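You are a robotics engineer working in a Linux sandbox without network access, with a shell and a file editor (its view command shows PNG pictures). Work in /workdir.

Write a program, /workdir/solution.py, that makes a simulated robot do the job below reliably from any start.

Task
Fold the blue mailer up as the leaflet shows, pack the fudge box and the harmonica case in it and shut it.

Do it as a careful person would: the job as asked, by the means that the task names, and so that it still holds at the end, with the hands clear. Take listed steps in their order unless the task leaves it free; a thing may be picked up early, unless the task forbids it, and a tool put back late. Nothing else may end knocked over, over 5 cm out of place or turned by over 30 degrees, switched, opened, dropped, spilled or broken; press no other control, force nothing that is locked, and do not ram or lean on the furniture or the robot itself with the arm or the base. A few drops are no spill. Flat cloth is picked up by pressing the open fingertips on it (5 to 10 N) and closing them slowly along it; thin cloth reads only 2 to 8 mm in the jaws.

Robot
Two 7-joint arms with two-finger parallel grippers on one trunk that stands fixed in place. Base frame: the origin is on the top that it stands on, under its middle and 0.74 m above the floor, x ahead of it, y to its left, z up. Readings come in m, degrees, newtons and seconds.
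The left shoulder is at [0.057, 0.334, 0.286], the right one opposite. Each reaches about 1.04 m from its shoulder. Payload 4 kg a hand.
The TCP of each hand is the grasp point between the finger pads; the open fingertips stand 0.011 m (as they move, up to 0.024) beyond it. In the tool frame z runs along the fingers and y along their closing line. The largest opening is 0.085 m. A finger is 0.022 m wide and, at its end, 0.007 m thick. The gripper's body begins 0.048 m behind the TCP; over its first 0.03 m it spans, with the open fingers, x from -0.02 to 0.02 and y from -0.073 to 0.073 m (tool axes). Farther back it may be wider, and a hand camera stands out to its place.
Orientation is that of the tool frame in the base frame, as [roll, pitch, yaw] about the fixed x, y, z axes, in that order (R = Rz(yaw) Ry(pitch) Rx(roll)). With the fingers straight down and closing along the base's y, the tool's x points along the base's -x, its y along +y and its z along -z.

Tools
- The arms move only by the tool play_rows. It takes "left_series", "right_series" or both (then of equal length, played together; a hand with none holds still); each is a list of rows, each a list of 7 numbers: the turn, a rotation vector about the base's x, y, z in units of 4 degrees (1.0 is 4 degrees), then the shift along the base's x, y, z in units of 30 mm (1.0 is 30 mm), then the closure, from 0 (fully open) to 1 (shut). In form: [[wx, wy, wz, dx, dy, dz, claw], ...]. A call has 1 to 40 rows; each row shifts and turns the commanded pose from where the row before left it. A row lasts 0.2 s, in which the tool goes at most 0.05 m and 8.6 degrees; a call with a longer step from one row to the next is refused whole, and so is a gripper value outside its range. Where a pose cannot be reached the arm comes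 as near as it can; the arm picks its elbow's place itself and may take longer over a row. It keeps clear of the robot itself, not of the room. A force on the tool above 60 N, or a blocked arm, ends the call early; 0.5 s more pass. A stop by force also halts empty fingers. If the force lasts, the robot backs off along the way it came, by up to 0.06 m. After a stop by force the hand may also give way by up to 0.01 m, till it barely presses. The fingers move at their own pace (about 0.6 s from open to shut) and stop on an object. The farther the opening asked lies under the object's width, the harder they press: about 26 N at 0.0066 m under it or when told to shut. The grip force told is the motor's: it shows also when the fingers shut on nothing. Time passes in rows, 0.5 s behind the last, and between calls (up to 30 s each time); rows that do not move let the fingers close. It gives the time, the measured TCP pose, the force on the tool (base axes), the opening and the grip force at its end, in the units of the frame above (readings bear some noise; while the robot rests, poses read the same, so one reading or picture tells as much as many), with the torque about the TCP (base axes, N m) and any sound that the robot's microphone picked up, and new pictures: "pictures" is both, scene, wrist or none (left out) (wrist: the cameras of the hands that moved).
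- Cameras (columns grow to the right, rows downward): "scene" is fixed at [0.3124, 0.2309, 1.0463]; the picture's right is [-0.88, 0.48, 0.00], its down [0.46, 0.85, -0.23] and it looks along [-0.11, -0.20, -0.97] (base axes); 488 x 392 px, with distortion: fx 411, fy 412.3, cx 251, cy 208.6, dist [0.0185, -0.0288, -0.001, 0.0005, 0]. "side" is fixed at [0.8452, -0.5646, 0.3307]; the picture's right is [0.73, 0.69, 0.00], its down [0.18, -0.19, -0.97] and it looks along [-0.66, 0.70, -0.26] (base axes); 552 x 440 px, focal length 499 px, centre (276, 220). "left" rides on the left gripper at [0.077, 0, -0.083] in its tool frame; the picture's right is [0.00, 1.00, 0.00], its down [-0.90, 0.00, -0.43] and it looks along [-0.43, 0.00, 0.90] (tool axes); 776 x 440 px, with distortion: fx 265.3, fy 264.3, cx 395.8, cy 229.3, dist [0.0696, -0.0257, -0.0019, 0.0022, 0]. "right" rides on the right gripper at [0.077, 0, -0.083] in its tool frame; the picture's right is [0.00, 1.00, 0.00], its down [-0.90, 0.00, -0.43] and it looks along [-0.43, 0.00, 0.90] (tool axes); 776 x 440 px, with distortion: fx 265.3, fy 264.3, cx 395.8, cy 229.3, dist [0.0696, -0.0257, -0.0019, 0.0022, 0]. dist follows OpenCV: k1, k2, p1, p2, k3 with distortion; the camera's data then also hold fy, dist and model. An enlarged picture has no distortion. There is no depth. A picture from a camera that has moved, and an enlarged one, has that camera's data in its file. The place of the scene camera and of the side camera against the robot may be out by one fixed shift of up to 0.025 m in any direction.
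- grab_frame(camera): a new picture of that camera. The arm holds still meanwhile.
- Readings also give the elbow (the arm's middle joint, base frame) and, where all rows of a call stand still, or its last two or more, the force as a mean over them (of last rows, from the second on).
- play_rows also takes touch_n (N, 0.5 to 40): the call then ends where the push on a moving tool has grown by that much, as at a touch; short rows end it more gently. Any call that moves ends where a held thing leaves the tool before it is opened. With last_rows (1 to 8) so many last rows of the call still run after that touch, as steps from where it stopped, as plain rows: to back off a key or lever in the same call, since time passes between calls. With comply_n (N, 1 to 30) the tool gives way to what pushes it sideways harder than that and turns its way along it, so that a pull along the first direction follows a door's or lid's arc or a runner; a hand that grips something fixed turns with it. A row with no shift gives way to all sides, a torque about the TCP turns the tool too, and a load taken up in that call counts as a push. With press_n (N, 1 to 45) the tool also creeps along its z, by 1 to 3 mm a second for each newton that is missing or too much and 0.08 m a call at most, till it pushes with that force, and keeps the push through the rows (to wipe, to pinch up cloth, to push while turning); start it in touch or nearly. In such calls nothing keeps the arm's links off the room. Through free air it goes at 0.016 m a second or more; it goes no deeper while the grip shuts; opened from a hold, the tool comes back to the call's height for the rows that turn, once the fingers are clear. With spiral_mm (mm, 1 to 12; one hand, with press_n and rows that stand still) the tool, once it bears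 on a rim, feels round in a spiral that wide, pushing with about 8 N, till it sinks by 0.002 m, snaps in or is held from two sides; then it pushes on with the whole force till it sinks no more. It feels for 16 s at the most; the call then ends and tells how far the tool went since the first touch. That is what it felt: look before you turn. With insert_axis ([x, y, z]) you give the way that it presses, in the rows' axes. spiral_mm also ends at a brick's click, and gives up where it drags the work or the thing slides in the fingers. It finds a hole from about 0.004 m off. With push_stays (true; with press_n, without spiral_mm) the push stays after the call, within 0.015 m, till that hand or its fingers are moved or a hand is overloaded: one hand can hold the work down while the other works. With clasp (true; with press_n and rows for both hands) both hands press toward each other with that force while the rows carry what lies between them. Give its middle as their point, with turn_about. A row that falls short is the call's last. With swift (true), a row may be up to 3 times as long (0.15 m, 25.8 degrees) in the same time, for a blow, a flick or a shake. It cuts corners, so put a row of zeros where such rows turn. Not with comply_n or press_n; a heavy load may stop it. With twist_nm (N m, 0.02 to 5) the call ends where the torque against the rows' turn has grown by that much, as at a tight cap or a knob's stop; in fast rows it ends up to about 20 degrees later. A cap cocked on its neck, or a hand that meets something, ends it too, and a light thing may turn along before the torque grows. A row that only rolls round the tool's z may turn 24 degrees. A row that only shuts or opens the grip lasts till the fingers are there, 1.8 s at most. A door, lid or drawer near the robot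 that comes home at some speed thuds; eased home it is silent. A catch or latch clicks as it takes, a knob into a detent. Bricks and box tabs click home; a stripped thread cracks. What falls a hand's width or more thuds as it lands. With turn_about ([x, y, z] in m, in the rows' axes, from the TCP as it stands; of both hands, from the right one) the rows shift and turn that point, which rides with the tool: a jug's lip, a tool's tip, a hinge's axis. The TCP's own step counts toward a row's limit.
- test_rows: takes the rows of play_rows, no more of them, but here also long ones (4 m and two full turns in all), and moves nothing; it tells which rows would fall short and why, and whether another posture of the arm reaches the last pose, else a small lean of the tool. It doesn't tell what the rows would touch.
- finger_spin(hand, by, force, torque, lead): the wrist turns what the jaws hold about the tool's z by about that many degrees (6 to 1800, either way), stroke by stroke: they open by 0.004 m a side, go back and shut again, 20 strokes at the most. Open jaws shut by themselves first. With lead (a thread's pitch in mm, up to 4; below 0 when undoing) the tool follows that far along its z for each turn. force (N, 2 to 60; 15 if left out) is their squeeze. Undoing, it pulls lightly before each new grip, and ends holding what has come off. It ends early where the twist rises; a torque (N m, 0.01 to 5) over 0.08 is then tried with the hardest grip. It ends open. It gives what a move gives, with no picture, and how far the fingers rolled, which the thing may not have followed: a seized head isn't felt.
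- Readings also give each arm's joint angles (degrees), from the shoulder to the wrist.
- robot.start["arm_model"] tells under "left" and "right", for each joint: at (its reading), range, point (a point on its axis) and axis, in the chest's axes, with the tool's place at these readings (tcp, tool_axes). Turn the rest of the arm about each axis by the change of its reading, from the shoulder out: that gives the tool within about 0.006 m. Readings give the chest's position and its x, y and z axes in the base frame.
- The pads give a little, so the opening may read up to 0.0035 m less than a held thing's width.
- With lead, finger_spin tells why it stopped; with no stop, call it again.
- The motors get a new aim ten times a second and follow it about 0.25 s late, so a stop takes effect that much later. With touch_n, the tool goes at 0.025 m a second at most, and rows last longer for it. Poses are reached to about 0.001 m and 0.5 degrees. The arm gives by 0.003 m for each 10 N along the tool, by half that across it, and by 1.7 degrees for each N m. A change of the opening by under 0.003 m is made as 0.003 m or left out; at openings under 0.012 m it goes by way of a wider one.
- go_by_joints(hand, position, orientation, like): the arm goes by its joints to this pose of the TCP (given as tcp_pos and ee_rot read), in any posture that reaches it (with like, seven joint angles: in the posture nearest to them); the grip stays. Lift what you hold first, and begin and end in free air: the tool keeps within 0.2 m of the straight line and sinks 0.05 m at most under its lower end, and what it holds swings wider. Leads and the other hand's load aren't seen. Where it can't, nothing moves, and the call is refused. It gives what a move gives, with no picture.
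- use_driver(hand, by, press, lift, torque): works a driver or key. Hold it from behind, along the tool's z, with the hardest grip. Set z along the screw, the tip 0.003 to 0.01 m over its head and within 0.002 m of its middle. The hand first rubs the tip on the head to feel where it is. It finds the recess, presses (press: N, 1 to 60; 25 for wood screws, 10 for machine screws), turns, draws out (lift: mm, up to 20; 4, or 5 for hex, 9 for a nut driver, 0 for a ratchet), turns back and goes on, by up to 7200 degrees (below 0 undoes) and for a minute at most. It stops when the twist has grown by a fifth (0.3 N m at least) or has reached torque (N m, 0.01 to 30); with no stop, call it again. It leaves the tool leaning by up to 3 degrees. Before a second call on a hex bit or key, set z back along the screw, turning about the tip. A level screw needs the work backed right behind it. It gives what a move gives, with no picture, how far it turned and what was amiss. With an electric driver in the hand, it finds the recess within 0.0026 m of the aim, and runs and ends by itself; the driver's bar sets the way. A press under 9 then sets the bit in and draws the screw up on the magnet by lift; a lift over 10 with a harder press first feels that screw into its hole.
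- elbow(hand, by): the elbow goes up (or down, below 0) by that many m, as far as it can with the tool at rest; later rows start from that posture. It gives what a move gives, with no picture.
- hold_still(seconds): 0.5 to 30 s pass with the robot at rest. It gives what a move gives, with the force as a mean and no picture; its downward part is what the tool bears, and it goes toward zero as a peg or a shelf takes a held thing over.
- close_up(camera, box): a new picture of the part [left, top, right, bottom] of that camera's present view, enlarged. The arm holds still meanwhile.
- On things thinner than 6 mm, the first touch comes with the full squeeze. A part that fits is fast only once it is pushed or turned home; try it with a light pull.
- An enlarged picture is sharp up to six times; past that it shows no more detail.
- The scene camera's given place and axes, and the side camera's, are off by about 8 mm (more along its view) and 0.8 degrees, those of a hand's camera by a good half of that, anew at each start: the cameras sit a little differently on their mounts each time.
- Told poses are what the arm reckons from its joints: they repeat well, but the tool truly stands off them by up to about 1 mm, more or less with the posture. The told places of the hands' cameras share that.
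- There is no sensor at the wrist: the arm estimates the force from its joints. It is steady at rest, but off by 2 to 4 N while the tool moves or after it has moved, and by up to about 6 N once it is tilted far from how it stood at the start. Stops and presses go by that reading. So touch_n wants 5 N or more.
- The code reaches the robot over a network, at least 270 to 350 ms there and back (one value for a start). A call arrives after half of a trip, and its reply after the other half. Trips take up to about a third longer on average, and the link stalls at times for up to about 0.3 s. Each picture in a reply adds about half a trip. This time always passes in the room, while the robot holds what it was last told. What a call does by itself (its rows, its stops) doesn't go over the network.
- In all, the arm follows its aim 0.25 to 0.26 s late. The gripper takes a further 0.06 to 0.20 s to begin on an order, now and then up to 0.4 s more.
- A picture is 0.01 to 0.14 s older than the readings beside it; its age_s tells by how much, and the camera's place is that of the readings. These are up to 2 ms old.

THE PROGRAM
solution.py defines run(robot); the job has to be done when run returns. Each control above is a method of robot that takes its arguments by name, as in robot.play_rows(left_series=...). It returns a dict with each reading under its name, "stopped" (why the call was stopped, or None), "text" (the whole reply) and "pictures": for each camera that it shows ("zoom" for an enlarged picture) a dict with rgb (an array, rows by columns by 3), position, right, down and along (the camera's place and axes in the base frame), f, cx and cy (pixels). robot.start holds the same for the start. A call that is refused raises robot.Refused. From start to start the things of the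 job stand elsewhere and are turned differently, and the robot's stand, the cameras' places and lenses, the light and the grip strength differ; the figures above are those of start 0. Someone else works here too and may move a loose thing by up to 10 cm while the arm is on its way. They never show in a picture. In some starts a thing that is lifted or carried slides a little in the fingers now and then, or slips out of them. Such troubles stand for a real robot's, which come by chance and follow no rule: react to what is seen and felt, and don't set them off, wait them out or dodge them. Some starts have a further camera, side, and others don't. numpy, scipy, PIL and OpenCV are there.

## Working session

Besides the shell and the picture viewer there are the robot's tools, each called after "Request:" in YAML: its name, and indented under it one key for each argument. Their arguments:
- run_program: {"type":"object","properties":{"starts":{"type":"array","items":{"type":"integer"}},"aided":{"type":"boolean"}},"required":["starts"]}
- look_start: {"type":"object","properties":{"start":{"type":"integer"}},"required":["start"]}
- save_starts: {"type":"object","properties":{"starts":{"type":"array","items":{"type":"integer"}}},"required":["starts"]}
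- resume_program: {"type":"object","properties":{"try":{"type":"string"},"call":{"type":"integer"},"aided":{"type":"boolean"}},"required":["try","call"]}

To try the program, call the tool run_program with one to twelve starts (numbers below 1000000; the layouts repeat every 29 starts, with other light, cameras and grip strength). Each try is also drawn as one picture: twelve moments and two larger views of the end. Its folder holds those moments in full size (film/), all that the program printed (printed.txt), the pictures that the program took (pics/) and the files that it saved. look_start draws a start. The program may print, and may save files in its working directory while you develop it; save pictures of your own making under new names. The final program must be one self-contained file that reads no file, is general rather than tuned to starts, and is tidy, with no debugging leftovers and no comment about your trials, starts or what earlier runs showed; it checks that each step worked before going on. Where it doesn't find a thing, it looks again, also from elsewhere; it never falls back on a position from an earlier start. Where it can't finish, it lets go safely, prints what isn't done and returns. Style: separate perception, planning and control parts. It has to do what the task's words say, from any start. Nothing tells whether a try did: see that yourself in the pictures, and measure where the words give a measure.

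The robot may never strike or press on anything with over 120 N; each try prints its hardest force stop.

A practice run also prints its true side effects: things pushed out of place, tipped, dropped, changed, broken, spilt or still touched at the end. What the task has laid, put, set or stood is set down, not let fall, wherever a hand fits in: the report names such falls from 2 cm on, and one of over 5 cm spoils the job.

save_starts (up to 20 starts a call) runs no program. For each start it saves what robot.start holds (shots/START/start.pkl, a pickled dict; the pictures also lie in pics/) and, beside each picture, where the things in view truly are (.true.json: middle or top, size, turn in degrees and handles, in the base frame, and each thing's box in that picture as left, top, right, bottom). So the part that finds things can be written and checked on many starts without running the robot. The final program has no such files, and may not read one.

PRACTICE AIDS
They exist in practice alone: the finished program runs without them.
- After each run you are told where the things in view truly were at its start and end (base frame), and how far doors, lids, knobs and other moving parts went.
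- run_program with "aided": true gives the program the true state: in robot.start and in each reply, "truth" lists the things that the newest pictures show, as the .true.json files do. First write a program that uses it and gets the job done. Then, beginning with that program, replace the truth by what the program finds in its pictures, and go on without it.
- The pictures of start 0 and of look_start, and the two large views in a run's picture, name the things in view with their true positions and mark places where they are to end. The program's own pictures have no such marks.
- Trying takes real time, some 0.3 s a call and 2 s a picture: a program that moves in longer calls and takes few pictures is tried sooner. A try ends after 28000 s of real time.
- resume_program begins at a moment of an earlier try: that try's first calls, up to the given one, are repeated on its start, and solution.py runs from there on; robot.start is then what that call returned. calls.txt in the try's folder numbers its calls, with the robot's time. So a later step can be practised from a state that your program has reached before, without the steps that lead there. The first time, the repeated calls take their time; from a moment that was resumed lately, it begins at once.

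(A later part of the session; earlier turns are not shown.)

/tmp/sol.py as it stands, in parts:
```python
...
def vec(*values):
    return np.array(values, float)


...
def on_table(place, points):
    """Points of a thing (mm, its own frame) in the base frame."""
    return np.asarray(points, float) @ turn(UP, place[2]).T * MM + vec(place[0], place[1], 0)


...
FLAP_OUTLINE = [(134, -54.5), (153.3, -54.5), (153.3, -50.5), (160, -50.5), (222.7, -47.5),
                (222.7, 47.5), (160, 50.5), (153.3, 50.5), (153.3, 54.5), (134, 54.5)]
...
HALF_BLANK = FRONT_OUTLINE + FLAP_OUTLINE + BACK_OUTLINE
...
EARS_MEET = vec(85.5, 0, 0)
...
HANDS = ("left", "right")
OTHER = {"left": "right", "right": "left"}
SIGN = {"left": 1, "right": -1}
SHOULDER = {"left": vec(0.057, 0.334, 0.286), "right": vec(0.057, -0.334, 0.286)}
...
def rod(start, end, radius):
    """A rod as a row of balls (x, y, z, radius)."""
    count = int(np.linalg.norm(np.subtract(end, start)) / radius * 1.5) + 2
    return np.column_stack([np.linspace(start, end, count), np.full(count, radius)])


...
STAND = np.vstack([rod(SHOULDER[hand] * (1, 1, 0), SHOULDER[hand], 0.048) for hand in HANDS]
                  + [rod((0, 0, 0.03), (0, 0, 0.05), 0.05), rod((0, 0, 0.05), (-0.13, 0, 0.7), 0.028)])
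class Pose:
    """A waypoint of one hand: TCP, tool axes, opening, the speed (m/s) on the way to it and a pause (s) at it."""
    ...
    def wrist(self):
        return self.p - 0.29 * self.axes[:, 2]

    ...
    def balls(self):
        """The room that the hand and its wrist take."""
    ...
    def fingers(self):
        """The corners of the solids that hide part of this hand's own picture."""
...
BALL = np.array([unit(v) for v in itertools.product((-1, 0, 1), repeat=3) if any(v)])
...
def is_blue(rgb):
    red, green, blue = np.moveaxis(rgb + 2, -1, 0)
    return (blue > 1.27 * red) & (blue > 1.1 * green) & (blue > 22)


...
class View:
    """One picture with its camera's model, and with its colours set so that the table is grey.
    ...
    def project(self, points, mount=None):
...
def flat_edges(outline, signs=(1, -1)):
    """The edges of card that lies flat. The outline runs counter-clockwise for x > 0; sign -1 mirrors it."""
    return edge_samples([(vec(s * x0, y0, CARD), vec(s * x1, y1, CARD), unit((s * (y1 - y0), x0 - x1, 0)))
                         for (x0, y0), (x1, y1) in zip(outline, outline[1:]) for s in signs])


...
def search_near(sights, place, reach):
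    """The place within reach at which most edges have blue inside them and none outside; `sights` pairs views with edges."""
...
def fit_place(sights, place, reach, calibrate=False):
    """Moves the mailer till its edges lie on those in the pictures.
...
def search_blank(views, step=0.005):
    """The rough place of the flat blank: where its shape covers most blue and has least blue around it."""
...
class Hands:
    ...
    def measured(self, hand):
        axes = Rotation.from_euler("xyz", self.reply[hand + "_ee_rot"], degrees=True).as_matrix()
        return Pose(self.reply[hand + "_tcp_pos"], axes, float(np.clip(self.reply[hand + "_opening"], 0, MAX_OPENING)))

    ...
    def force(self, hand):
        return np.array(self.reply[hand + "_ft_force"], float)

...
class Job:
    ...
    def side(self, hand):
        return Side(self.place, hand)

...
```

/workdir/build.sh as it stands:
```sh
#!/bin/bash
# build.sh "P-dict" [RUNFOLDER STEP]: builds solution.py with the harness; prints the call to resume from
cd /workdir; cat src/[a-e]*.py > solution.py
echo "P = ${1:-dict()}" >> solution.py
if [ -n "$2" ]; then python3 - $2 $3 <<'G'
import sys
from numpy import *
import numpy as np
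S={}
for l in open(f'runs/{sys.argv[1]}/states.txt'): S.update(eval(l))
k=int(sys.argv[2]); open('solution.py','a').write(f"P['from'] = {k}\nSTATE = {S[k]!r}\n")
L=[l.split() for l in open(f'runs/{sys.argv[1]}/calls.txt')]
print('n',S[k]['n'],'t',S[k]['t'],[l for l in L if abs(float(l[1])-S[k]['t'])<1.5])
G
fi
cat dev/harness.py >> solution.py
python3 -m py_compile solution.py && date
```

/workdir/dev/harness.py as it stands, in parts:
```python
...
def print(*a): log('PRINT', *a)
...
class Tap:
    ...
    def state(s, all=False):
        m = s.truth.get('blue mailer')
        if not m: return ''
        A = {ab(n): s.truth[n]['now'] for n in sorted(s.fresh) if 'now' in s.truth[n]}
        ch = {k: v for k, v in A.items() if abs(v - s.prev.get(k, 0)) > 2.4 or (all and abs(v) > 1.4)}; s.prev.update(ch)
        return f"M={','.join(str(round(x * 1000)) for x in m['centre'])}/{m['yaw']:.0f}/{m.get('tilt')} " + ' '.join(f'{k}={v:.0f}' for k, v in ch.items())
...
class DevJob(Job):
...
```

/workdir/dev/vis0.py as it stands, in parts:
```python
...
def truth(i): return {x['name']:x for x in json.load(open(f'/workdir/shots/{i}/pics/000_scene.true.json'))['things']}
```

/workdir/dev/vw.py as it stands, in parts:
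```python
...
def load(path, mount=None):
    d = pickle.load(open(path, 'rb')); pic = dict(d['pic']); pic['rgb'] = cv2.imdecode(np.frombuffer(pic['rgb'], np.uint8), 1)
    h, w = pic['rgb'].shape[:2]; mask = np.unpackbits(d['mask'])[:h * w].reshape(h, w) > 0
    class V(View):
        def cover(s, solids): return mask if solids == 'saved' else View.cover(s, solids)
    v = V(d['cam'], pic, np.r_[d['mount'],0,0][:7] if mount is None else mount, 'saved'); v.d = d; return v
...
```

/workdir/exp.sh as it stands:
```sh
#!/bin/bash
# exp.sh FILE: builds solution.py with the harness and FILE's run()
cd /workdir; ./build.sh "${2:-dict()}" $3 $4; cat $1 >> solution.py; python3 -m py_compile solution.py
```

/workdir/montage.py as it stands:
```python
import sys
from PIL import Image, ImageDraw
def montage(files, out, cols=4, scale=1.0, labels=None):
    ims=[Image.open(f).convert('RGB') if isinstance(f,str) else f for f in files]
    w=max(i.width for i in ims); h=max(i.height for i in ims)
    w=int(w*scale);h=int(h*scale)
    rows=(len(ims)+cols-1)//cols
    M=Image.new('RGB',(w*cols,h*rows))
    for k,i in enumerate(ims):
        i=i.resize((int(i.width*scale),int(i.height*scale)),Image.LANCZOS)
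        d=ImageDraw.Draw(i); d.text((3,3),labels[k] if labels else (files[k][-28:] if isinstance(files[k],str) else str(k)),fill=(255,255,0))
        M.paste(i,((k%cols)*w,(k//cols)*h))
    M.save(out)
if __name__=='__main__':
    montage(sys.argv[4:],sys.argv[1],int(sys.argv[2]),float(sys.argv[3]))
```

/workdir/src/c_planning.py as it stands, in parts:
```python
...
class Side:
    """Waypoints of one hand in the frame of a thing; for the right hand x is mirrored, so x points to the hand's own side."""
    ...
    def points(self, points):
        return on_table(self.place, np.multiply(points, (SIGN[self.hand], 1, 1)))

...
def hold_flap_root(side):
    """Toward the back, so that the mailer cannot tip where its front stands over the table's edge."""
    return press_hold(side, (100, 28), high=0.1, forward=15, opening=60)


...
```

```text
truly, at the end (base frame, m): blue mailer middle [0.262, 0.006, 0.002], turned 89.0 degrees; fudge box middle [0.265, 0.006, 0.014], turned 88.0 degrees; blue mailer inside top [0.258, 0.006, 0.003], turned 89.0 degrees; harmonica case middle [0.263, 0.008, 0.035], turned 88.0 degrees; blue mailer left wall top middle [0.26, -0.08, 0.067], turned to 86.7 degrees (shut 90.0, open 0.0); blue mailer right wall top middle [0.264, 0.091, 0.066], turned to 91.8 degrees (shut 90.0, open 0.0); blue mailer left front ear middle [0.29, -0.08, 0.033], turned to 89.5 degrees (shut 90.0, open 0.0); blue mailer right front ear middle [0.294, 0.09, 0.033], turned to 89.5 degrees (shut 90.0, open 0.0); blue mailer left outer wall middle [0.26, -0.083, 0.034], turned to 89.6 degrees (shut 90.0, open 0.0); blue mailer right outer wall middle [0.264, 0.094, 0.034], turned to 89.6 degrees (shut 90.0, open 0.0); blue mailer left lid wing middle [0.259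, -0.067, 0.041], turned to 99.8 degrees (shut 90.0, open 0.0); blue mailer left inner wall middle [0.26, -0.076, 0.035], turned to 92.6 degrees (shut 90.0, open 0.0); blue mailer right lid wing middle [0.262, 0.078, 0.041], turned to 99.8 degrees (shut 90.0, open 0.0); blue mailer right inner wall middle [0.264, 0.087, 0.034], turned to 87.5 degrees (shut 90.0, open 0.0); blue mailer left back ear middle [0.23, -0.079, 0.032], turned to 89.5 degrees (shut 90.0, open 0.0); blue mailer right back ear middle [0.234, 0.091, 0.032], turned to 89.5 degrees (shut 90.0, open 0.0)
truly, parts that move: blue mailer right front ear turns from 90 (shut) to 0 (open) degrees: -0 at the start, -21.2 to 119.7 on the way, 89.5 at the end; blue mailer front wall turns from 90 (shut) to 0 (open) degrees: 0 at the start, -6.8 to 144.9 on the way, 89.3 at the end; blue mailer right outer wall turns from 90 (shut) to 0 (open) degrees: -0 at the start, -0.1 to 90.4 on the way, 89.6 at the end; blue mailer right wall top turns from 90 (shut) to 0 (open) degrees: 0 at the start, 0 to 94.8 on the way, 91.8 at the end; blue mailer left front ear turns from 90 (shut) to 0 (open) degrees: -0 at the start, -21.2 to 119.8 on the way, 89.5 at the end; blue mailer right inner wall turns from 90 (shut) to 0 (open) degrees: 0 at the start, 0 to 139.3 on the way, 87.5 at the end; blue mailer right back ear turns from 90 (shut) to 0 (open) degrees: 0 at the start, -16.8 to 136.8 on the way, 89.5 at the end; blue mailer left outer wall turns from 90 (shut) to 0 (open) degrees: -0 at the start, -0.1 to 90.4 on the way, 89.6 at the end

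start 456: the program ran to its end; ended at 574 s after 236 calls; force stops 0; side effects: none; picture: runs/081_start456/film.png
truly, at the start (base frame, m): blue mailer middle [0.109, 0.151, 0.002], turned 88.0 degrees; fudge box middle [0.102, -0.195, 0.011], turned 158.0 degrees; blue mailer inside top [0.105, 0.151, 0.003], turned 88.0 degrees; harmonica case middle [0.004, 0.445, 0.011], turned -157.0 degrees; blue mailer left front ear middle [0.191, 0.039, 0.002], turned to -0.0 degrees (shut 90.0, open 0.0); blue mailer front wall middle [0.195, 0.148, 0.002], turned to 0.0 degrees (shut 90.0, open 0.0); blue mailer left outer wall middle [0.105, 0.03, 0.002], turned to -0.0 degrees (shut 90.0, open 0.0); blue mailer right front ear middle [0.197, 0.257, 0.002], turned to -0.0 degrees (shut 90.0, open 0.0); blue mailer left wall top middle [0.104, -0.006, 0.002], turned to 0.0 degrees (shut 90.0, open 0.0); blue mailer left inner wall middle [0.103, -0.041, 0.002], turned to 0.0 degrees (shut 90.0, open 0.0)
truly, at the end (base frame, m): blue mailer middle [0.208, 0.009, 0.002], turned 84.0 degrees; fudge box middle [0.193, -0.318, 0.011], turned -174.0 degrees; blue mailer inside top [0.204, 0.009, 0.003], turned 84.0 degrees; harmonica case middle [-0.024, 0.388, 0.011], turned -160.0 degrees; blue mailer left front ear middle [0.281, -0.109, 0.002], turned to -0.0 degrees (shut 90.0, open 0.0); blue mailer right front ear middle [0.304, 0.108, 0.002], turned to 0.0 degrees (shut 90.0, open 0.0); blue mailer right outer wall middle [0.221, 0.129, 0.002], turned to -0.0 degrees (shut 90.0, open 0.0); blue mailer right wall top middle [0.225, 0.165, 0.002], turned to 0.0 degrees (shut 90.0, open 0.0); blue mailer right inner wall middle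 [0.229, 0.2, 0.002], turned to 0.0 degrees (shut 90.0, open 0.0); blue mailer left wall top middle [0.191, -0.147, 0.002], turned to -0.0 degrees (shut 90.0, open 0.0); blue mailer left outer wall middle [0.195, -0.111, 0.002], turned to 0.1 degrees (shut 90.0, open 0.0); blue mailer left inner wall middle [0.187, -0.182, 0.002], turned to 0.0 degrees (shut 90.0, open 0.0); blue mailer right back ear middle [0.135, 0.126, 0.002], turned to 0.2 degrees (shut 90.0, open 0.0); blue mailer front wall middle [0.294, -0.001, 0.002], turned to 0.0 degrees (shut 90.0, open 0.0); blue mailer left back ear middle [0.111, -0.09, 0.002], turned to 0.0 degrees (shut 90.0, open 0.0); blue mailer back wall middle [0.122, 0.018, 0.002], turned to 0.0 degrees (shut 90.0, open 0.0)
truly, parts that move: blue mailer left front ear turns from 90 (shut) to 0 (open) degrees: -0 at the start, -0 to -0 on the way, -0 at the end; blue mailer front wall turns from 90 (shut) to 0 (open) degrees: 0 at the start, 0 to 0 on the way, 0 at the end; blue mailer left outer wall turns from 90 (shut) to 0 (open) degrees: -0 at the start, -0 to 0.1 on the way, 0.1 at the end; blue mailer right front ear turns from 90 (shut) to 0 (open) degrees: -0 at the start, -0 to -0 on the way, 0 at the end; blue mailer left wall top turns from 90 (shut) to 0 (open) degrees: 0 at the start, 0 to 0 on the way, -0 at the end; blue mailer left inner wall turns from 90 (shut) to 0 (open) degrees: 0 at the start, 0 to 0 on the way, 0 at the end; blue mailer right outer wall turns from 90 (shut) to 0 (open) degrees: -0 at the start, -0 to -0 on the way, -0 at the end; blue mailer right wall top turns from 90 (shut) to 0 (open) degrees: 0 at the start, 0 to 0 on the way, 0 at the end
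Trouble in laying the blank ready: the harmonica case is not between the fingers
Trouble in laying the blank ready: the harmonica case cannot be reached
Trouble in laying the blank ready: the harmonica case cannot be reached
Trouble in laying the blank ready: the harmonica case cannot be reached
Not done: laying the blank ready, lifting the front wall, creasing the back wall, standing the back wall up, standing the front wall up, turning in the left ears, turning in the right ears, rolling in the left side wall, rolling in the right side wall, turning in the left lid wing, turning in the right lid wing, creasing the tuck, packing the fudge box, packing the harmonica case, shutting the lid, pushing the box back from the table's edge.
```

```bash
cd /workdir && ls runs/081_start412/pics/*.png | tail -22 | xargs -n1 basename | tr '\n' ' '; echo; ls runs/081_start420/pics/*.png | tail -34 | xargs -n1 basename | tr '\n' ' '; echo; ls runs/081_start456/pics/*.png | xargs -n1 basename | tr '\n' ' '; echo; awk '{printf "%s:%s:%s ", $1,$2,substr($4,1,4)}' runs/081_start412/calls.txt | cut -d' ' -f75-180
```

```text
103_left.png 110_left.png 112_left.png 121_left.png 127_right.png 136_right.png 143_left.png 151_left.png 153_right.png 155_left.png 158_right.png 165_left.png 174_left.png 175_right.png 177_left.png 181_right.png 187_left.png 198_left.png 199_right.png 202_left.png 205_right.png 212_left.png 
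145_left.png 146_right.png 152_left.png 160_right.png 168_left.png 169_right.png 174_right.png 183_right.png 196_left.png 197_right.png 199_left.png 200_right.png 202_right.png 205_left.png 206_right.png 211_left.png 220_left.png 228_left.png 231_left.png 232_right.png 237_left.png 238_right.png 247_left.png 248_right.png 257_left.png 258_right.png 260_left.png 261_right.png 272_left.png 273_right.png 281_left.png 282_right.png 290_left.png 291_right.png 
000_left.png 000_right.png 000_scene.png 000_side.png 006_left.png 007_right.png 010_left.png 011_right.png 013_left.png 014_right.png 017_left.png 018_right.png 022_left.png 023_right.png 027_left.png 028_right.png 030_scene.png 035_left.png 041_left.png 043_left.png 048_left.png 049_right.png 053_left.png 054_right.png 058_left.png 059_right.png 061_scene.png 067_left.png 069_left.png 073_left.png 074_right.png 078_left.png 079_right.png 083_left.png 084_right.png 086_scene.png 098_left.png 099_right.png 105_left.png 106_right.png 112_left.png 113_right.png 117_left.png 131_left.png 132_right.png 136_left.png 137_right.png 140_left.png 141_right.png 143_left.png 144_right.png 147_left.png 148_right.png 151_left.png 152_right.png 177_left.png 178_right.png 183_left.png 184_right.png 186_left.png 187_right.png 189_left.png 190_right.png 193_left.png 194_right.png 197_left.png 198_right.png 223_left.png 224_right.png 229_left.png 230_right.png 232_left.png 233_right.png 235_left.png 236_right.png 239_left.png 240_right.png 243_left.png 244_right.png 
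75:255.2:play 76:255.6:grab 77:258.1:play 78:262.5:play 79:271.4:play 80:278.5:play 81:281.6:play 82:282.0:grab 83:283.2:play 84:283.7:grab 85:292.8:play 86:301.9:play 87:310.8:play 88:319.6:play 89:322.1:play 90:324.3:play 91:324.6:grab 92:330.0:play 93:331.8:play 94:334.2:play 95:337.3:play 96:337.7:grab 97:346.9:play 98:355.8:play 99:364.6:play 100:373.5:play 101:376.8:play 102:379.7:play 103:380.1:grab 104:390.5:play 105:397.6:play 106:399.3:play 107:401.4:play 108:404.5:play 109:404.9:grab 110:406.8:play 111:407.1:test 112:411.6:play 113:413.3:play 114:413.7:test 115:417.2:play 116:418.2:play 117:418.6:grab 118:419.2:grab 119:428.3:play 120:428.7:grab 121:434.1:play 122:437.4:play 123:437.8:grab 124:448.0:play 125:459.9:play 126:461.7:play 127:463.5:play 128:466.6:play 129:467.0:grab 130:469.0:play 131:469.4:test 132:473.8:play 133:475.5:play 134:475.9:test 135:479.3:play 136:480.4:play 137:480.7:grab 138:481.3:grab 139:491.8:play 140:492.2:grab 141:497.7:play 142:500.9:play 143:501.3:grab 144:512.0:play 145:518.9:play 146:520.8:play 147:522.6:play 148:525.8:play 149:526.1:grab 150:533.2:play 151:542.0:play 152:544.5:play 153:544.9:test 154:549.4:play 155:551.0:play 156:551.4:test 157:554.9:play 158:555.9:play 159:556.2:grab 160:556.8:grab 161:565.9:play 162:566.3:grab 163:571.4:play 164:574.7:play 165:575.1:grab 166:585.4:play 167:592.7:play 168:594.5:play 169:596.5:play 170:599.8:play 171:600.2:grab 172:609.4:play 173:617.0:play 174:618.7:play 175:619.0:test 176:623.3:play 177:625.7:play 178:626.1:test 179:629.8:play 
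```

```bash
cd /workdir && P=runs/081_start412/pics; python3 montage.py v/a.png 3 0.55 $P/121_left.png $P/127_right.png $P/136_right.png $P/143_left.png $P/155_left.png $P/158_right.png $P/165_left.png $P/177_left.png $P/187_left.png
python3 - <<'E'
import json
for k in '112_left 121_left 127_right 136_right 143_left 155_left 158_right 165_left 177_left 181_right 187_left 202_left 205_right 212_left'.split():
    j=json.load(open(f'/workdir/runs/081_start412/pics/{k}.json')); print(k,j['position'],j['right'])
E
```

```text
112_left [0.2688, 0.2202, 0.292] [1.0, -0.0097, -0.0055]
121_left [0.2679, 0.2197, 0.2936] [0.9999, -0.0151, 0.002]
127_right [0.2658, -0.2003, 0.295] [-0.9999, 0.0118, 0.002]
136_right [0.2663, -0.2015, 0.2959] [-1.0, 0.0074, -0.0029]
143_left [0.2733, 0.2214, 0.294] [0.9999, -0.0157, 0.0015]
155_left [0.2757, 0.2212, 0.294] [0.999, -0.0457, -0.0028]
158_right [0.2586, -0.2042, 0.2933] [-0.9992, 0.0403, 0.0058]
165_left [0.2781, 0.2201, 0.2938] [0.999, -0.046, -0.0011]
177_left [0.2717, 0.2221, 0.2935] [0.9999, 0.016, -0.0007]
181_right [0.2774, -0.202, 0.2944] [-1.0, -0.0089, 0.0046]
187_left [0.273, 0.2213, 0.2937] [0.9999, 0.0096, -0.0029]
202_left [0.2792, 0.2137, 0.2944] [0.9999, 0.0076, 0.0064]
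205_right [0.2712, -0.2261, 0.2932] [-0.9998, 0.0221, 0.0026]
212_left [0.2761, 0.2142, 0.2936] [0.9999, 0.0128, 0.0007]
```

View /workdir/v/a.png

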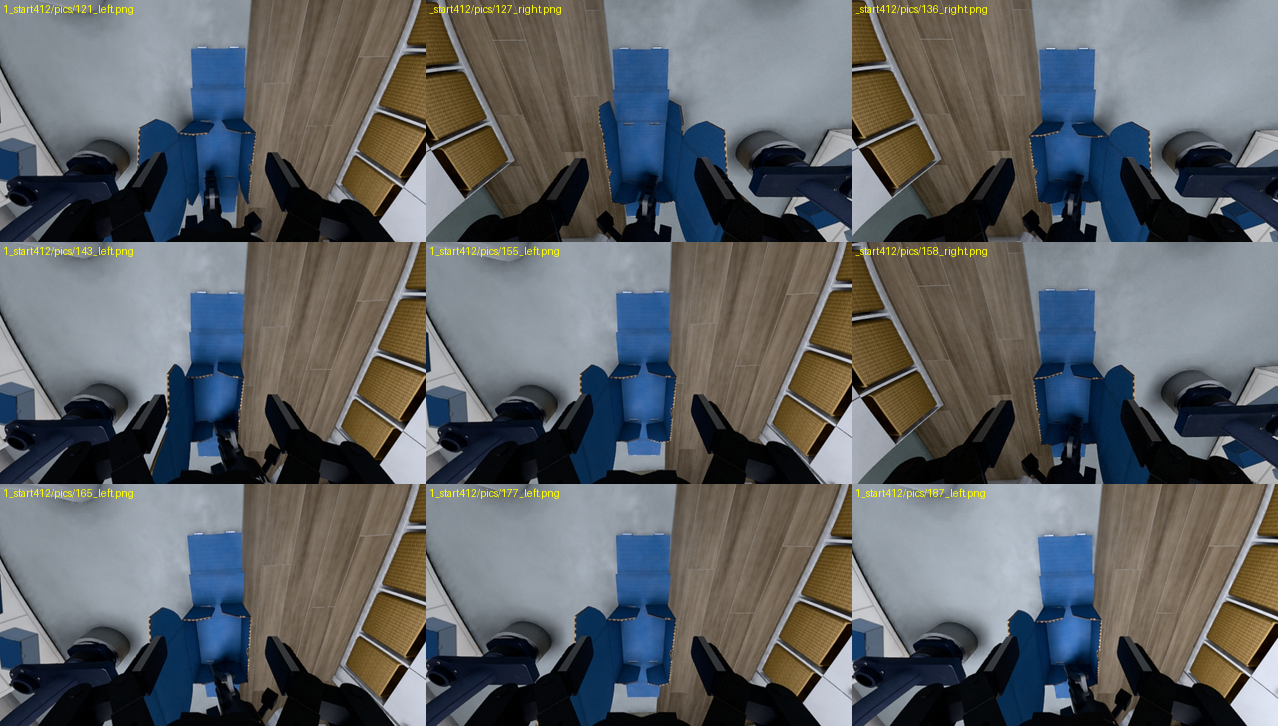

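```bash
cd /workdir && P=runs/081_start420/pics; python3 montage.py v/a.png 3 0.55 $P/174_right.png $P/183_right.png $P/196_left.png $P/197_right.png $P/199_left.png $P/200_right.png $P/202_right.png $P/205_left.png $P/228_left.png;  P=runs/081_start456/pics; python3 montage.py v/b.png 3 0.55 $P/010_left.png $P/017_left.png $P/030_scene.png $P/035_left.png $P/041_left.png $P/043_left.png $P/053_left.png $P/061_scene.png $P/067_left.png $P/069_left.png $P/086_scene.png $P/117_left.png; awk '{printf "%s:%s:%s ", $1,$2,substr($4,1,4)}' runs/081_start420/calls.txt | cut -d' ' -f138-200; echo;  awk '{printf "%s:%s:%s ", $1,$2,substr($4,1,4)}' runs/081_start456/calls.txt | cut -d' ' -f1-125; ./build.sh "dict(tries=2,live=1,moves=1,to=7)"
```

```text
138:539.6:play 139:539.9:grab 140:542.1:play 141:544.9:play 142:546.9:play 143:551.1:play 144:552.5:play 145:555.9:play 146:557.5:play 147:558.9:play 148:559.2:grab 149:561.2:play 150:563.2:play 151:565.2:play 152:569.1:play 153:570.9:play 154:571.2:test 155:575.2:play 156:576.8:play 157:577.1:test 158:581.1:play 159:582.1:play 160:582.4:grab 161:582.9:grab 162:589.7:play 163:590.0:grab 164:590.5:grab 165:592.7:play 166:593.0:grab 167:595.1:play 168:596.1:play 169:596.4:grab 170:596.9:grab 171:600.7:play 172:601.0:test 173:603.6:play 174:603.9:grab 175:605.9:play 176:607.8:play 177:609.9:play 178:614.0:play 179:615.4:play 180:618.8:play 181:620.2:play 182:621.6:play 183:621.9:grab 184:623.9:play 185:625.9:play 186:627.9:play 187:633.9:play 188:640.7:play 189:643.2:play 190:643.5:grab 191:646.3:play 192:650.5:play 193:650.8:grab 194:651.3:grab 195:657.1:play 196:660.9:play 197:665.1:play 198:666.1:play 199:666.4:grab 200:666.9:grab

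1:9.2:go_b 2:15.4:go_b 3:18.4:play 4:18.7:grab 5:19.2:grab 6:22.4:play 7:22.7:grab 8:23.2:grab 9:26.4:play 10:26.7:grab 11:27.2:grab 12:50.3:play 13:50.6:grab 14:51.1:grab 15:52.3:play 16:65.7:play 17:66.0:grab 18:66.5:grab 19:70.2:play 20:82.8:play 21:83.1:grab 22:83.6:grab 23:86.8:play 24:95.6:grab 25:104.4:play 26:104.7:test 27:107.9:play 28:108.2:grab 29:112.8:play 30:113.1:test 31:113.5:test 32:116.6:play 33:116.9:grab 34:118.7:play 35:119.0:grab 36:122.9:play 37:127.1:play 38:127.4:grab 39:127.9:grab 40:129.8:play 41:137.7:play 42:138.0:grab 43:138.5:grab 44:142.2:play 45:149.1:play 46:149.4:grab 47:149.9:grab 48:153.1:play 49:157.9:grab 50:163.7:play 51:164.1:test 52:164.4:test 53:167.4:play 54:167.7:grab 55:170.1:play 56:170.4:grab 57:174.7:play 58:178.1:play 59:178.4:grab 60:178.9:grab 61:180.1:play 62:187.9:play 63:188.3:grab 64:188.8:grab 65:192.6:play 66:200.0:play 67:200.3:grab 68:200.8:grab 69:204.0:play 70:208.5:grab 71:214.7:play 72:219.1:play 73:221.1:play 74:223.1:play 75:227.5:play 76:228.9:play 77:231.7:play 78:235.1:play 79:238.6:play 80:238.9:grab 81:239.4:grab 82:243.3:play 83:245.3:play 84:252.0:play 85:256.2:play 86:256.5:grab 87:257.0:grab 88:261.6:play 89:264.4:play 90:270.0:play 91:273.7:play 92:274.0:grab 93:274.4:grab 94:279.3:play 95:279.6:test 96:283.6:play 97:283.9:grab 98:286.0:play 99:288.1:play 100:290.1:play 101:291.7:play 102:292.0:test 103:292.3:test 104:297.6:play 105:300.0:play 106:300.3:test 107:304.9:play 108:306.6:play 109:306.9:grab 110:307.4:grab 111:314.2:go_b 112:315.4:go_b 113:318.5:play 114:318.8:grab 115:319.3:grab 116:322.5:play 117:322.8:grab 118:323.3:grab 119:326.5:play 120:326.8:grab 121:327.3:grab 122:347.6:play 123:347.9:grab 124:348.4:grab 125:349.6:play
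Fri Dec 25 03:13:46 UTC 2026
```

View /workdir/v/a.png

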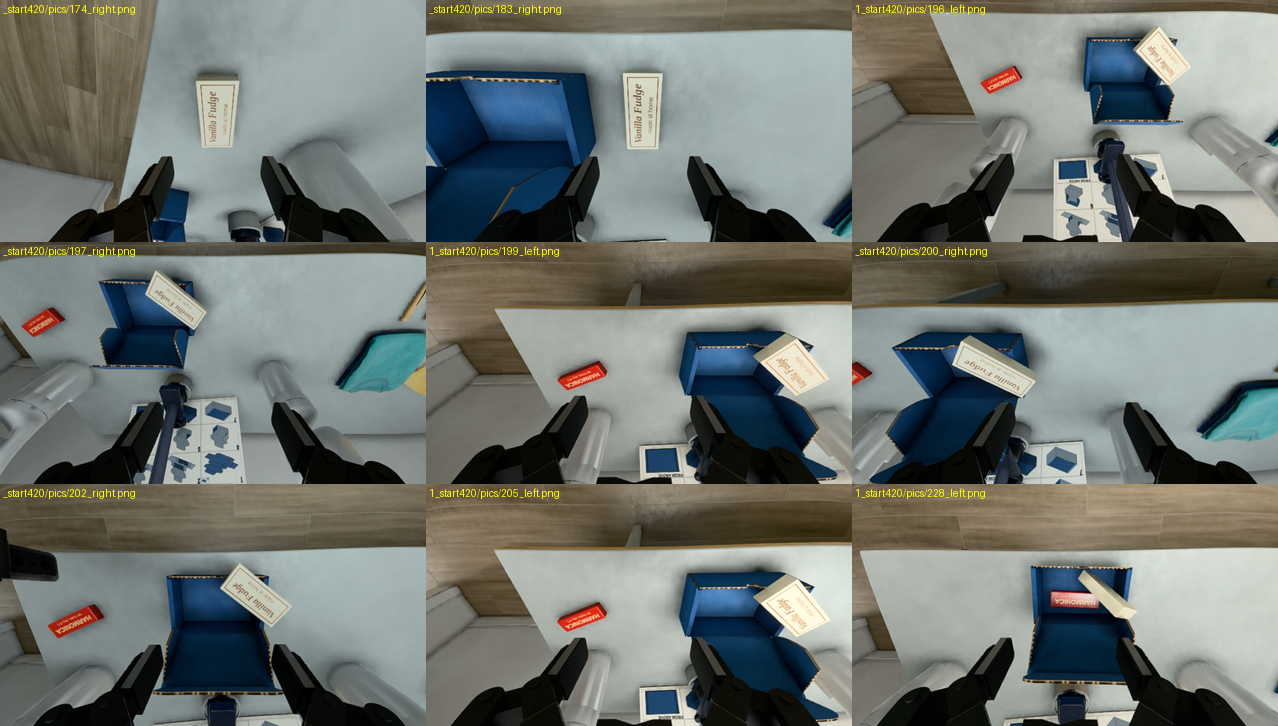

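View /workdir/v/b.png

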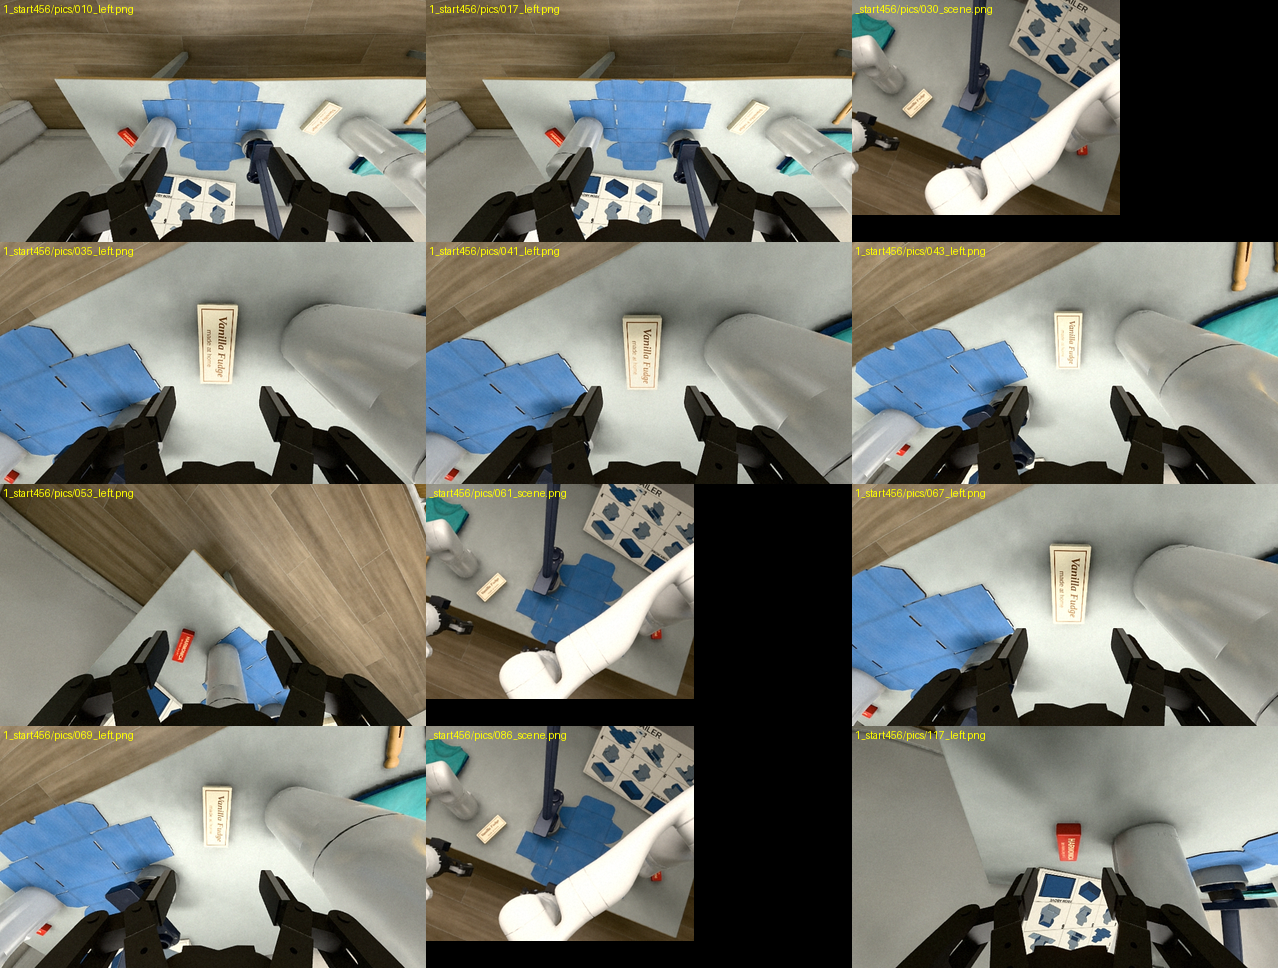

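```bash
cd /workdir && cat > dev/off.py <<'E'
"""Offline views of a try's saved pictures."""
import sys, json, glob, os, importlib.util
import numpy as np
from PIL import Image
os.system('cd /workdir; cat src/[a-e]*.py > /tmp/cur.py')
sys.path.insert(0, '/tmp'); import cur; from cur import *
np.set_printoptions(precision=3, suppress=True, linewidth=200)
fmt = lambda p: 'None' if p is None else f'({p[0] * 1000:.1f},{p[1] * 1000:.1f},{p[2]:.1f})'
CAM = np.array([[0, 1, 0], [-0.903, 0, -0.43], [-0.43, 0, 0.903]])
def load(run, name):
    j = json.load(open(f'/workdir/runs/{run}/pics/{name}.json')); j['rgb'] = np.array(Image.open(f'/workdir/runs/{run}/pics/{name}.png').convert('RGB')); return j
def tool(pic, opening=0.085):
    A = np.array([pic['right'], pic['down'], pic['along']]); axes = A.T @ CAM; u, _, v = np.linalg.svd(axes); axes = u @ v
    return Pose(np.array(pic['position']) - axes @ vec(0.077, 0, -0.083), axes, opening)
def view(run, name, mounts, other=None, opening=0.085):
    pic = load(run, name); cam = name.split('_')[1]; balls, hidden = [STAND], []
    poses = {cam: tool(pic, opening)}
    if other is not None: poses[OTHER[cam]] = tool(load(run, other)) if isinstance(other, str) else other
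    for hand, pose in poses.items():
        elbow = pose.elbow(hand); balls += [rod(SHOULDER[hand], elbow, 0.05), rod(elbow, pose.wrist(), 0.05)]
        if hand == cam: hidden += pose.fingers()
        else: balls.append(pose.balls() + vec(0, 0, 0, 0.005))
    hidden += [b[:3] + BALL * b[3] for b in np.vstack(balls)]
    return View(cam, pic, mounts[cam], hidden)
def names(run): return sorted(os.path.basename(f)[:-4] for f in glob.glob(f'/workdir/runs/{run}/pics/*.png') if not os.path.basename(f).startswith('000'))
def calibrate(run, six, mounts=None):
    mounts = mounts or {c: np.zeros(7) for c in HANDS}
    vs = [view(run, n, mounts, six[k ^ 1]) for k, n in enumerate(six)]
    sights = [(v, flat_edges(HALF_BLANK)) for v in vs]
    rough, _ = fit_place(sights, search_blank(vs), 0.02); p, share = fit_place(sights, rough, 0.016, True)
    return mounts, p, share
E
cat > /tmp/t.py <<'E'
import sys; sys.path.insert(0,'/workdir/dev')
from off import *
run='081_start412'; N=names(run); print(N[:32])
m,p,s=calibrate(run,N[:6]); print(fmt(p),s,{h:(m[h]*([1000]*6+[1])).round(1) for h in HANDS})
E
python3 /tmp/t.py; awk '{printf "%s:%s ", $1,substr($4,1,4)}' runs/081_start412/calls.txt | cut -d' ' -f1-75
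```

```text
['006_left', '007_right', '010_left', '011_right', '013_left', '014_right', '022_left', '023_right', '031_left', '032_right', '040_left', '041_right', '047_left', '059_left', '060_right', '063_left', '064_right', '066_left', '067_right', '070_left', '071_right', '075_left', '081_left', '096_left', '103_left', '110_left', '112_left', '121_left', '127_right', '136_right', '143_left', '151_left']
(166.9,154.5,87.7) 0.9819819819819819 {'left': array([-1.6,  0.8,  5.7, -2.3,  0.8,  4. ,  0.4]), 'right': array([-2.3,  3.3, -1.8, -1.9,  0.2,  8.5,  0.6])}
1:go_b 2:go_b 3:play 4:grab 5:grab 6:play 7:grab 8:grab 9:play 10:grab 11:grab 12:play 13:play 14:play 15:play 16:grab 17:grab 18:play 19:play 20:play 21:play 22:grab 23:grab 24:play 25:play 26:play 27:play 28:grab 29:grab 30:play 31:test 32:play 33:grab 34:play 35:play 36:play 37:play 38:play 39:play 40:play 41:play 42:grab 43:grab 44:play 45:grab 46:grab 47:play 48:grab 49:grab 50:play 51:grab 52:grab 53:play 54:play 55:grab 56:play 57:play 58:play 59:grab 60:play 61:play 62:play 63:play 64:play 65:play 66:play 67:play 68:play 69:play 70:play 71:grab 72:play 73:play 74:play 75:play
```

```bash
cd /workdir && cat > /tmp/t.py <<'E'
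import sys; sys.path.insert(0,'/workdir/dev')
from off import *
import cv2
from montage import montage
run='081_start412'; N=names(run)
m,p,s=calibrate(run,N[:6]); m,p,s=calibrate(run,'063_left 064_right 066_left 067_right 070_left 071_right'.split(),m); print(fmt(p),s,{h:(m[h]*([1000]*6+[1])).round(1) for h in HANDS})
place=vec(.27,.01,90); ims=[]
for n in '112_left 121_left 127_right 136_right 143_left 155_left 158_right 165_left 177_left 181_right 187_left'.split():
    v=view(run,n,m); h=v.camera; e=flat_edges(FLAP_OUTLINE,[SIGN[h]])
    rough=search_near([(v,e)],place,.024); place,share=fit_place([(v,e)],rough,.006)
    print(n,fmt(place),round(share,2),'ears',Side(place,'right').points(EARS_MEET)*1000, 'flap', Side(place,h).points((180,0,0))*1000)
    if n in('136_right','143_left','121_left'):
        im=np.clip(np.asarray(v.picture['rgb'])*1.5,0,255).astype(np.uint8); im[is_blue(v.rgb)]=im[is_blue(v.rgb)]//2+np.uint8([0,100,0])
        im=cv2.resize(im[60:210,325:475],None,fx=3,fy=3,interpolation=cv2.INTER_NEAREST)
        for u in v.project(on_table(place,e[0])): cv2.circle(im,tuple(np.round((u-(325,60)+.5)*3).astype(int).tolist()),1,(255,0,0),-1)
        ims.append(Image.fromarray(im))
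montage(ims,'v/a.png',3)
E
PYTHONPATH=. python3 /tmp/t.py
```

```text
Traceback (most recent call last):
  File "/tmp/t.py", line 2, in <module>
    from off import *
  File "/workdir/dev/off.py", line 6, in <module>
    sys.path.insert(0, '/tmp'); import cur; from cur import *
                                ^^^^^^^^^^
  File "/tmp/cur.py", line 14, in <module>
    import cv2
ModuleNotFoundError: No module named 'cv2'
```

View /workdir/v/a.png

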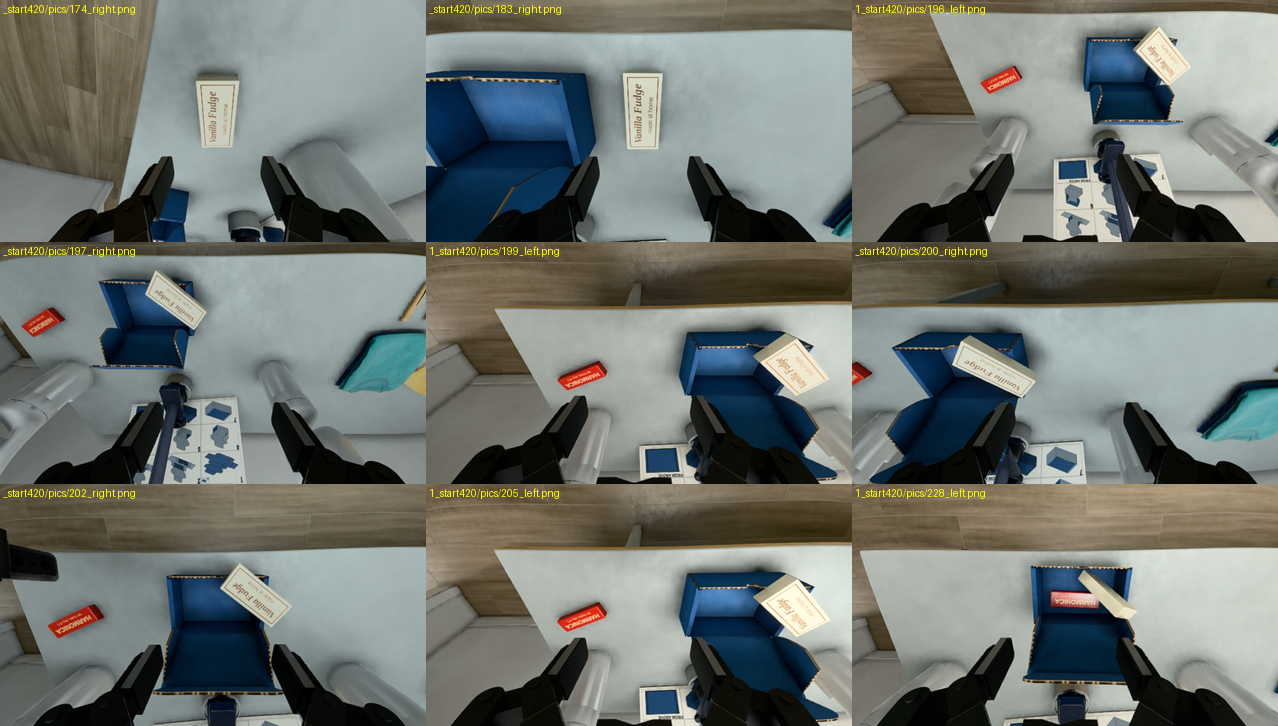

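```bash
cd /workdir && sed -i 's#^os.system#sys.path.insert(0, "/workdir"); from montage import montage\nos.system#' dev/off.py && python3 /tmp/t.py
```

```text
(273.7,8.2,89.3) 0.9711684370257967 {'left': array([-1.2,  0.7,  7. , -2.9,  2.1,  2.8,  0.6]), 'right': array([-2.3,  3.5, -1.8, -3.1, -0.2,  8.6,  0.7])}
112_left (269.0,10.2,89.4) 1.0 ears [268.035 -75.26    0.   ] flap [270.938 190.225   0.   ]
121_left (268.9,10.9,89.2) 1.0 ears [267.763 -74.583   0.   ] flap [271.358 190.892   0.   ]
127_right (269.5,9.9,89.3) 1.0 ears [268.479 -75.631   0.   ] flap [ 267.369 -170.125    0.   ]
136_right (270.4,10.1,89.4) 0.98 ears [269.444 -75.412   0.   ] flap [ 268.419 -169.906    0.   ]
143_left (266.6,10.3,87.7) 1.0 ears [263.169 -75.15    0.   ] flap [273.825 190.136   0.   ]
155_left (267.1,8.3,87.6) 0.98 ears [263.54  -77.077   0.   ] flap [274.585 188.193   0.   ]
158_right (267.8,7.5,87.5) 1.0 ears [264.017 -77.885   0.   ] flap [ 259.829 -172.292    0.   ]
165_left (274.5,9.0,90.0) 1.0 ears [274.525 -76.513   0.   ] flap [274.563 188.987   0.   ]
177_left (275.2,8.9,90.7) 0.98 ears [276.165 -76.545   0.   ] flap [273.13  188.938   0.   ]
181_right (275.7,8.1,90.7) 1.0 ears [276.803 -77.388   0.   ] flap [ 277.99  -171.881    0.   ]
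187_left (275.1,8.3,92.4) 1.0 ears [278.623 -77.134   0.   ] flap [267.628 188.139   0.   ]
```

View /workdir/v/a.png

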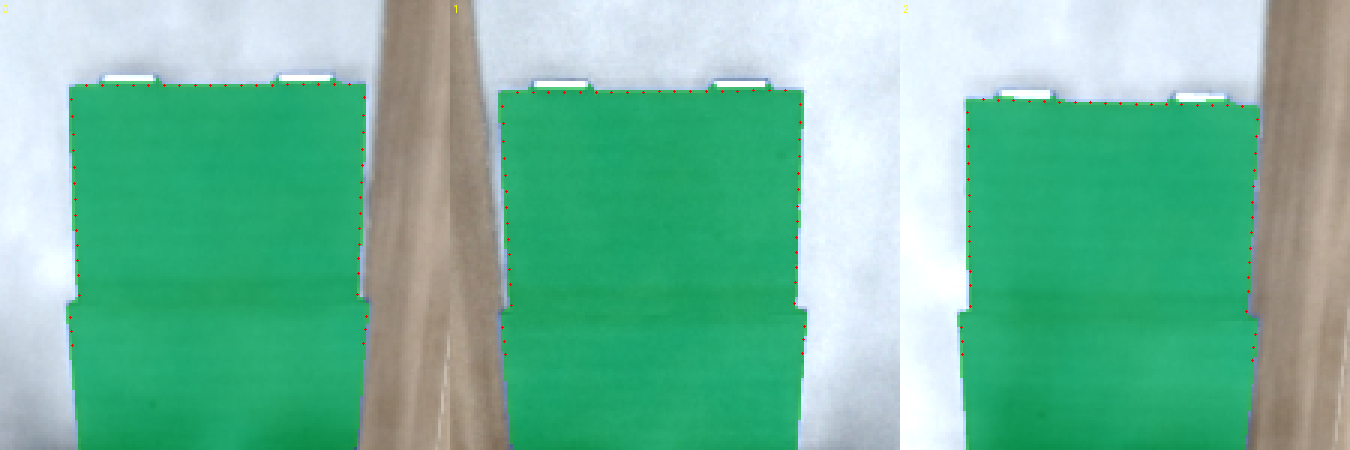

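```bash
cd /workdir && cat > dev/x_brace3.py <<'E'
def run(robot):
    job = DevJob(robot); H = job.hands; tap = job.tap
    job.eyes.mounts['left'][:] = np.array([-1.2, .7, 7, -2.9, 2.1, 2.8, 600]) / 1000; job.eyes.mounts['right'][:] = np.array([-2.3, 3.5, -1.8, -3.1, -.2, 8.6, 700]) / 1000
    job.place, job.edge = vec(.2704, .0101, 89.4), .325
    hold = hold_flap_root(job.side('left')); m = H.measured('left'); log(m.p, hold.take[-1].p, H.force('left'), tap.state(True))
    H.aim['left'] = Pose(vec(*m.p[:2], hold.take[-1].p[2]), m.axes, .06); job.holds['left'] = hold_flap_root, hold.leave
    move = H.move
    def fine(left=(), right=(), **kw):
        if len(right) >= 10 and P.get('chunk') and 'right' not in job.holds and job.tag.startswith('rolling in the left'):
            for p in right: move(right=[p]); log('          ', (np.linalg.inv(job.side('right').axes) @ (H.measured('right').p - p.p) * 1000).round(1), {k: round(tap.truth[k]['now']) for k in ('back wall', 'front wall', 'left back ear', 'left front ear', 'right back ear', 'right front ear')})
            return False
        return move(left, right, **kw)
    H.move = fine
    if P.get('pre'): exec(P['pre'], globals(), dict(job=job))
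    job.run()
    log('== end', f'#{job.tap.n} t={job.tap.t:.0f}', job.tap.state(True))
E
./exp.sh dev/x_brace3.py "{'tries':2,'live':1,'moves':1,'chunk':1,'from':7,'to':7}"
```

```text
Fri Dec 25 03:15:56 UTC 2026
```

Request:
resume_program:
  try: "081_start412"
  call: 103
  aided: true

```text
start 412: the program ran to its end; ended at 463 s after 25 calls; force stops 0; side effects: gift box is still touched; gift box left front ear is still touched; gift box left back ear is still touched; gift box right side is still touched; gift box right roll is still touched; gift box right inner is still touched; picture: runs/082_start412/film.png
truly, at the start (base frame, m): blue mailer middle [0.166, 0.154, 0.002], turned 88.0 degrees; fudge box middle [0.069, -0.172, 0.011], turned -34.0 degrees; blue mailer inside top [0.162, 0.154, 0.003], turned 88.0 degrees; harmonica case middle [0.257, 0.479, 0.011], turned 123.0 degrees; blue mailer left front ear middle [0.247, 0.042, 0.002], turned to -0.0 degrees (shut 90.0, open 0.0); blue mailer front wall middle [0.252, 0.151, 0.002], turned to 0.0 degrees (shut 90.0, open 0.0); blue mailer left outer wall middle [0.162, 0.033, 0.002], turned to -0.0 degrees (shut 90.0, open 0.0); blue mailer left wall top middle [0.161, -0.003, 0.002], turned to 0.0 degrees (shut 90.0, open 0.0); blue mailer right front ear middle [0.255, 0.26, 0.002], turned to -0.0 degrees (shut 90.0, open 0.0); blue mailer left inner wall middle [0.16, -0.038, 0.002], turned to 0.0 degrees (shut 90.0, open 0.0); blue mailer right outer wall middle [0.17, 0.275, 0.002], turned to -0.0 degrees (shut 90.0, open 0.0); blue mailer left back ear middle [0.077, 0.048, 0.002], turned to 0.0 degrees (shut 90.0, open 0.0); blue mailer back wall middle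 [0.079, 0.157, 0.002], turned to -0.0 degrees (shut 90.0, open 0.0); blue mailer right wall top middle [0.171, 0.311, 0.002], turned to 0.0 degrees (shut 90.0, open 0.0); blue mailer right inner wall middle [0.173, 0.346, 0.002], turned to 0.0 degrees (shut 90.0, open 0.0); blue mailer right back ear middle [0.085, 0.266, 0.002], turned to 0.0 degrees (shut 90.0, open 0.0)
truly, at the end (base frame, m): blue mailer middle [0.271, 0.012, 0.002], turned 90.0 degrees; fudge box middle [0.265, -0.321, 0.011], turned 4.0 degrees; blue mailer inside top [0.267, 0.012, 0.003], turned 90.0 degrees; harmonica case middle [0.257, 0.479, 0.011], turned 123.0 degrees; blue mailer right inner wall middle [0.271, 0.094, 0.034], turned to 88.6 degrees (shut 90.0, open 0.0); blue mailer right outer wall middle [0.271, 0.1, 0.034], turned to 89.6 degrees (shut 90.0, open 0.0); blue mailer right back ear middle [0.24, 0.097, 0.033], turned to 89.5 degrees (shut 90.0, open 0.0); blue mailer left front ear middle [0.301, -0.074, 0.032], turned to 89.1 degrees (shut 90.0, open 0.0); blue mailer left back ear middle [0.24, -0.074, 0.033], turned to 89.2 degrees (shut 90.0, open 0.0); blue mailer right wall top middle [0.271, 0.097, 0.066], turned to 91.9 degrees (shut 90.0, open 0.0); blue mailer right front ear middle [0.301, 0.097, 0.032], turned to 89.5 degrees (shut 90.0, open 0.0); blue mailer left outer wall middle [0.272, -0.109, 0.002], turned to 0.0 degrees (shut 90.0, open 0.0); blue mailer left wall top middle [0.272, -0.145, 0.002], turned to 0.4 degrees (shut 90.0, open 0.0); blue mailer back wall middle [0.216, 0.012, 0.034], turned to 88.3 degrees (shut 90.0, open 0.0); blue mailer right lid wing middle [0.213, 0.113, 0.119], turned to -0.1 degrees (shut 90.0, open 0.0); blue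 mailer front wall middle [0.325, 0.012, 0.034], turned to 90.3 degrees (shut 90.0, open 0.0)
truly, parts that move: blue mailer left front ear turns from 90 (shut) to 0 (open) degrees: -0 at the start, -21.9 to 119.4 on the way, 89.1 at the end; blue mailer front wall turns from 90 (shut) to 0 (open) degrees: 0 at the start, -7.1 to 145.1 on the way, 90.3 at the end; blue mailer left outer wall turns from 90 (shut) to 0 (open) degrees: -0 at the start, -0.4 to 0.6 on the way, 0 at the end; blue mailer left wall top turns from 90 (shut) to 0 (open) degrees: 0 at the start, -0.5 to 0.7 on the way, 0.4 at the end; blue mailer right front ear turns from 90 (shut) to 0 (open) degrees: -0 at the start, -21.9 to 121.5 on the way, 89.5 at the end; blue mailer left inner wall turns from 90 (shut) to 0 (open) degrees: 0 at the start, 0 to 0.5 on the way, 0.4 at the end; blue mailer right outer wall turns from 90 (shut) to 0 (open) degrees: -0 at the start, -0.1 to 90.5 on the way, 89.6 at the end; blue mailer left back ear turns from 90 (shut) to 0 (open) degrees: 0 at the start, -14.4 to 132.6 on the way, 89.2 at the end
```

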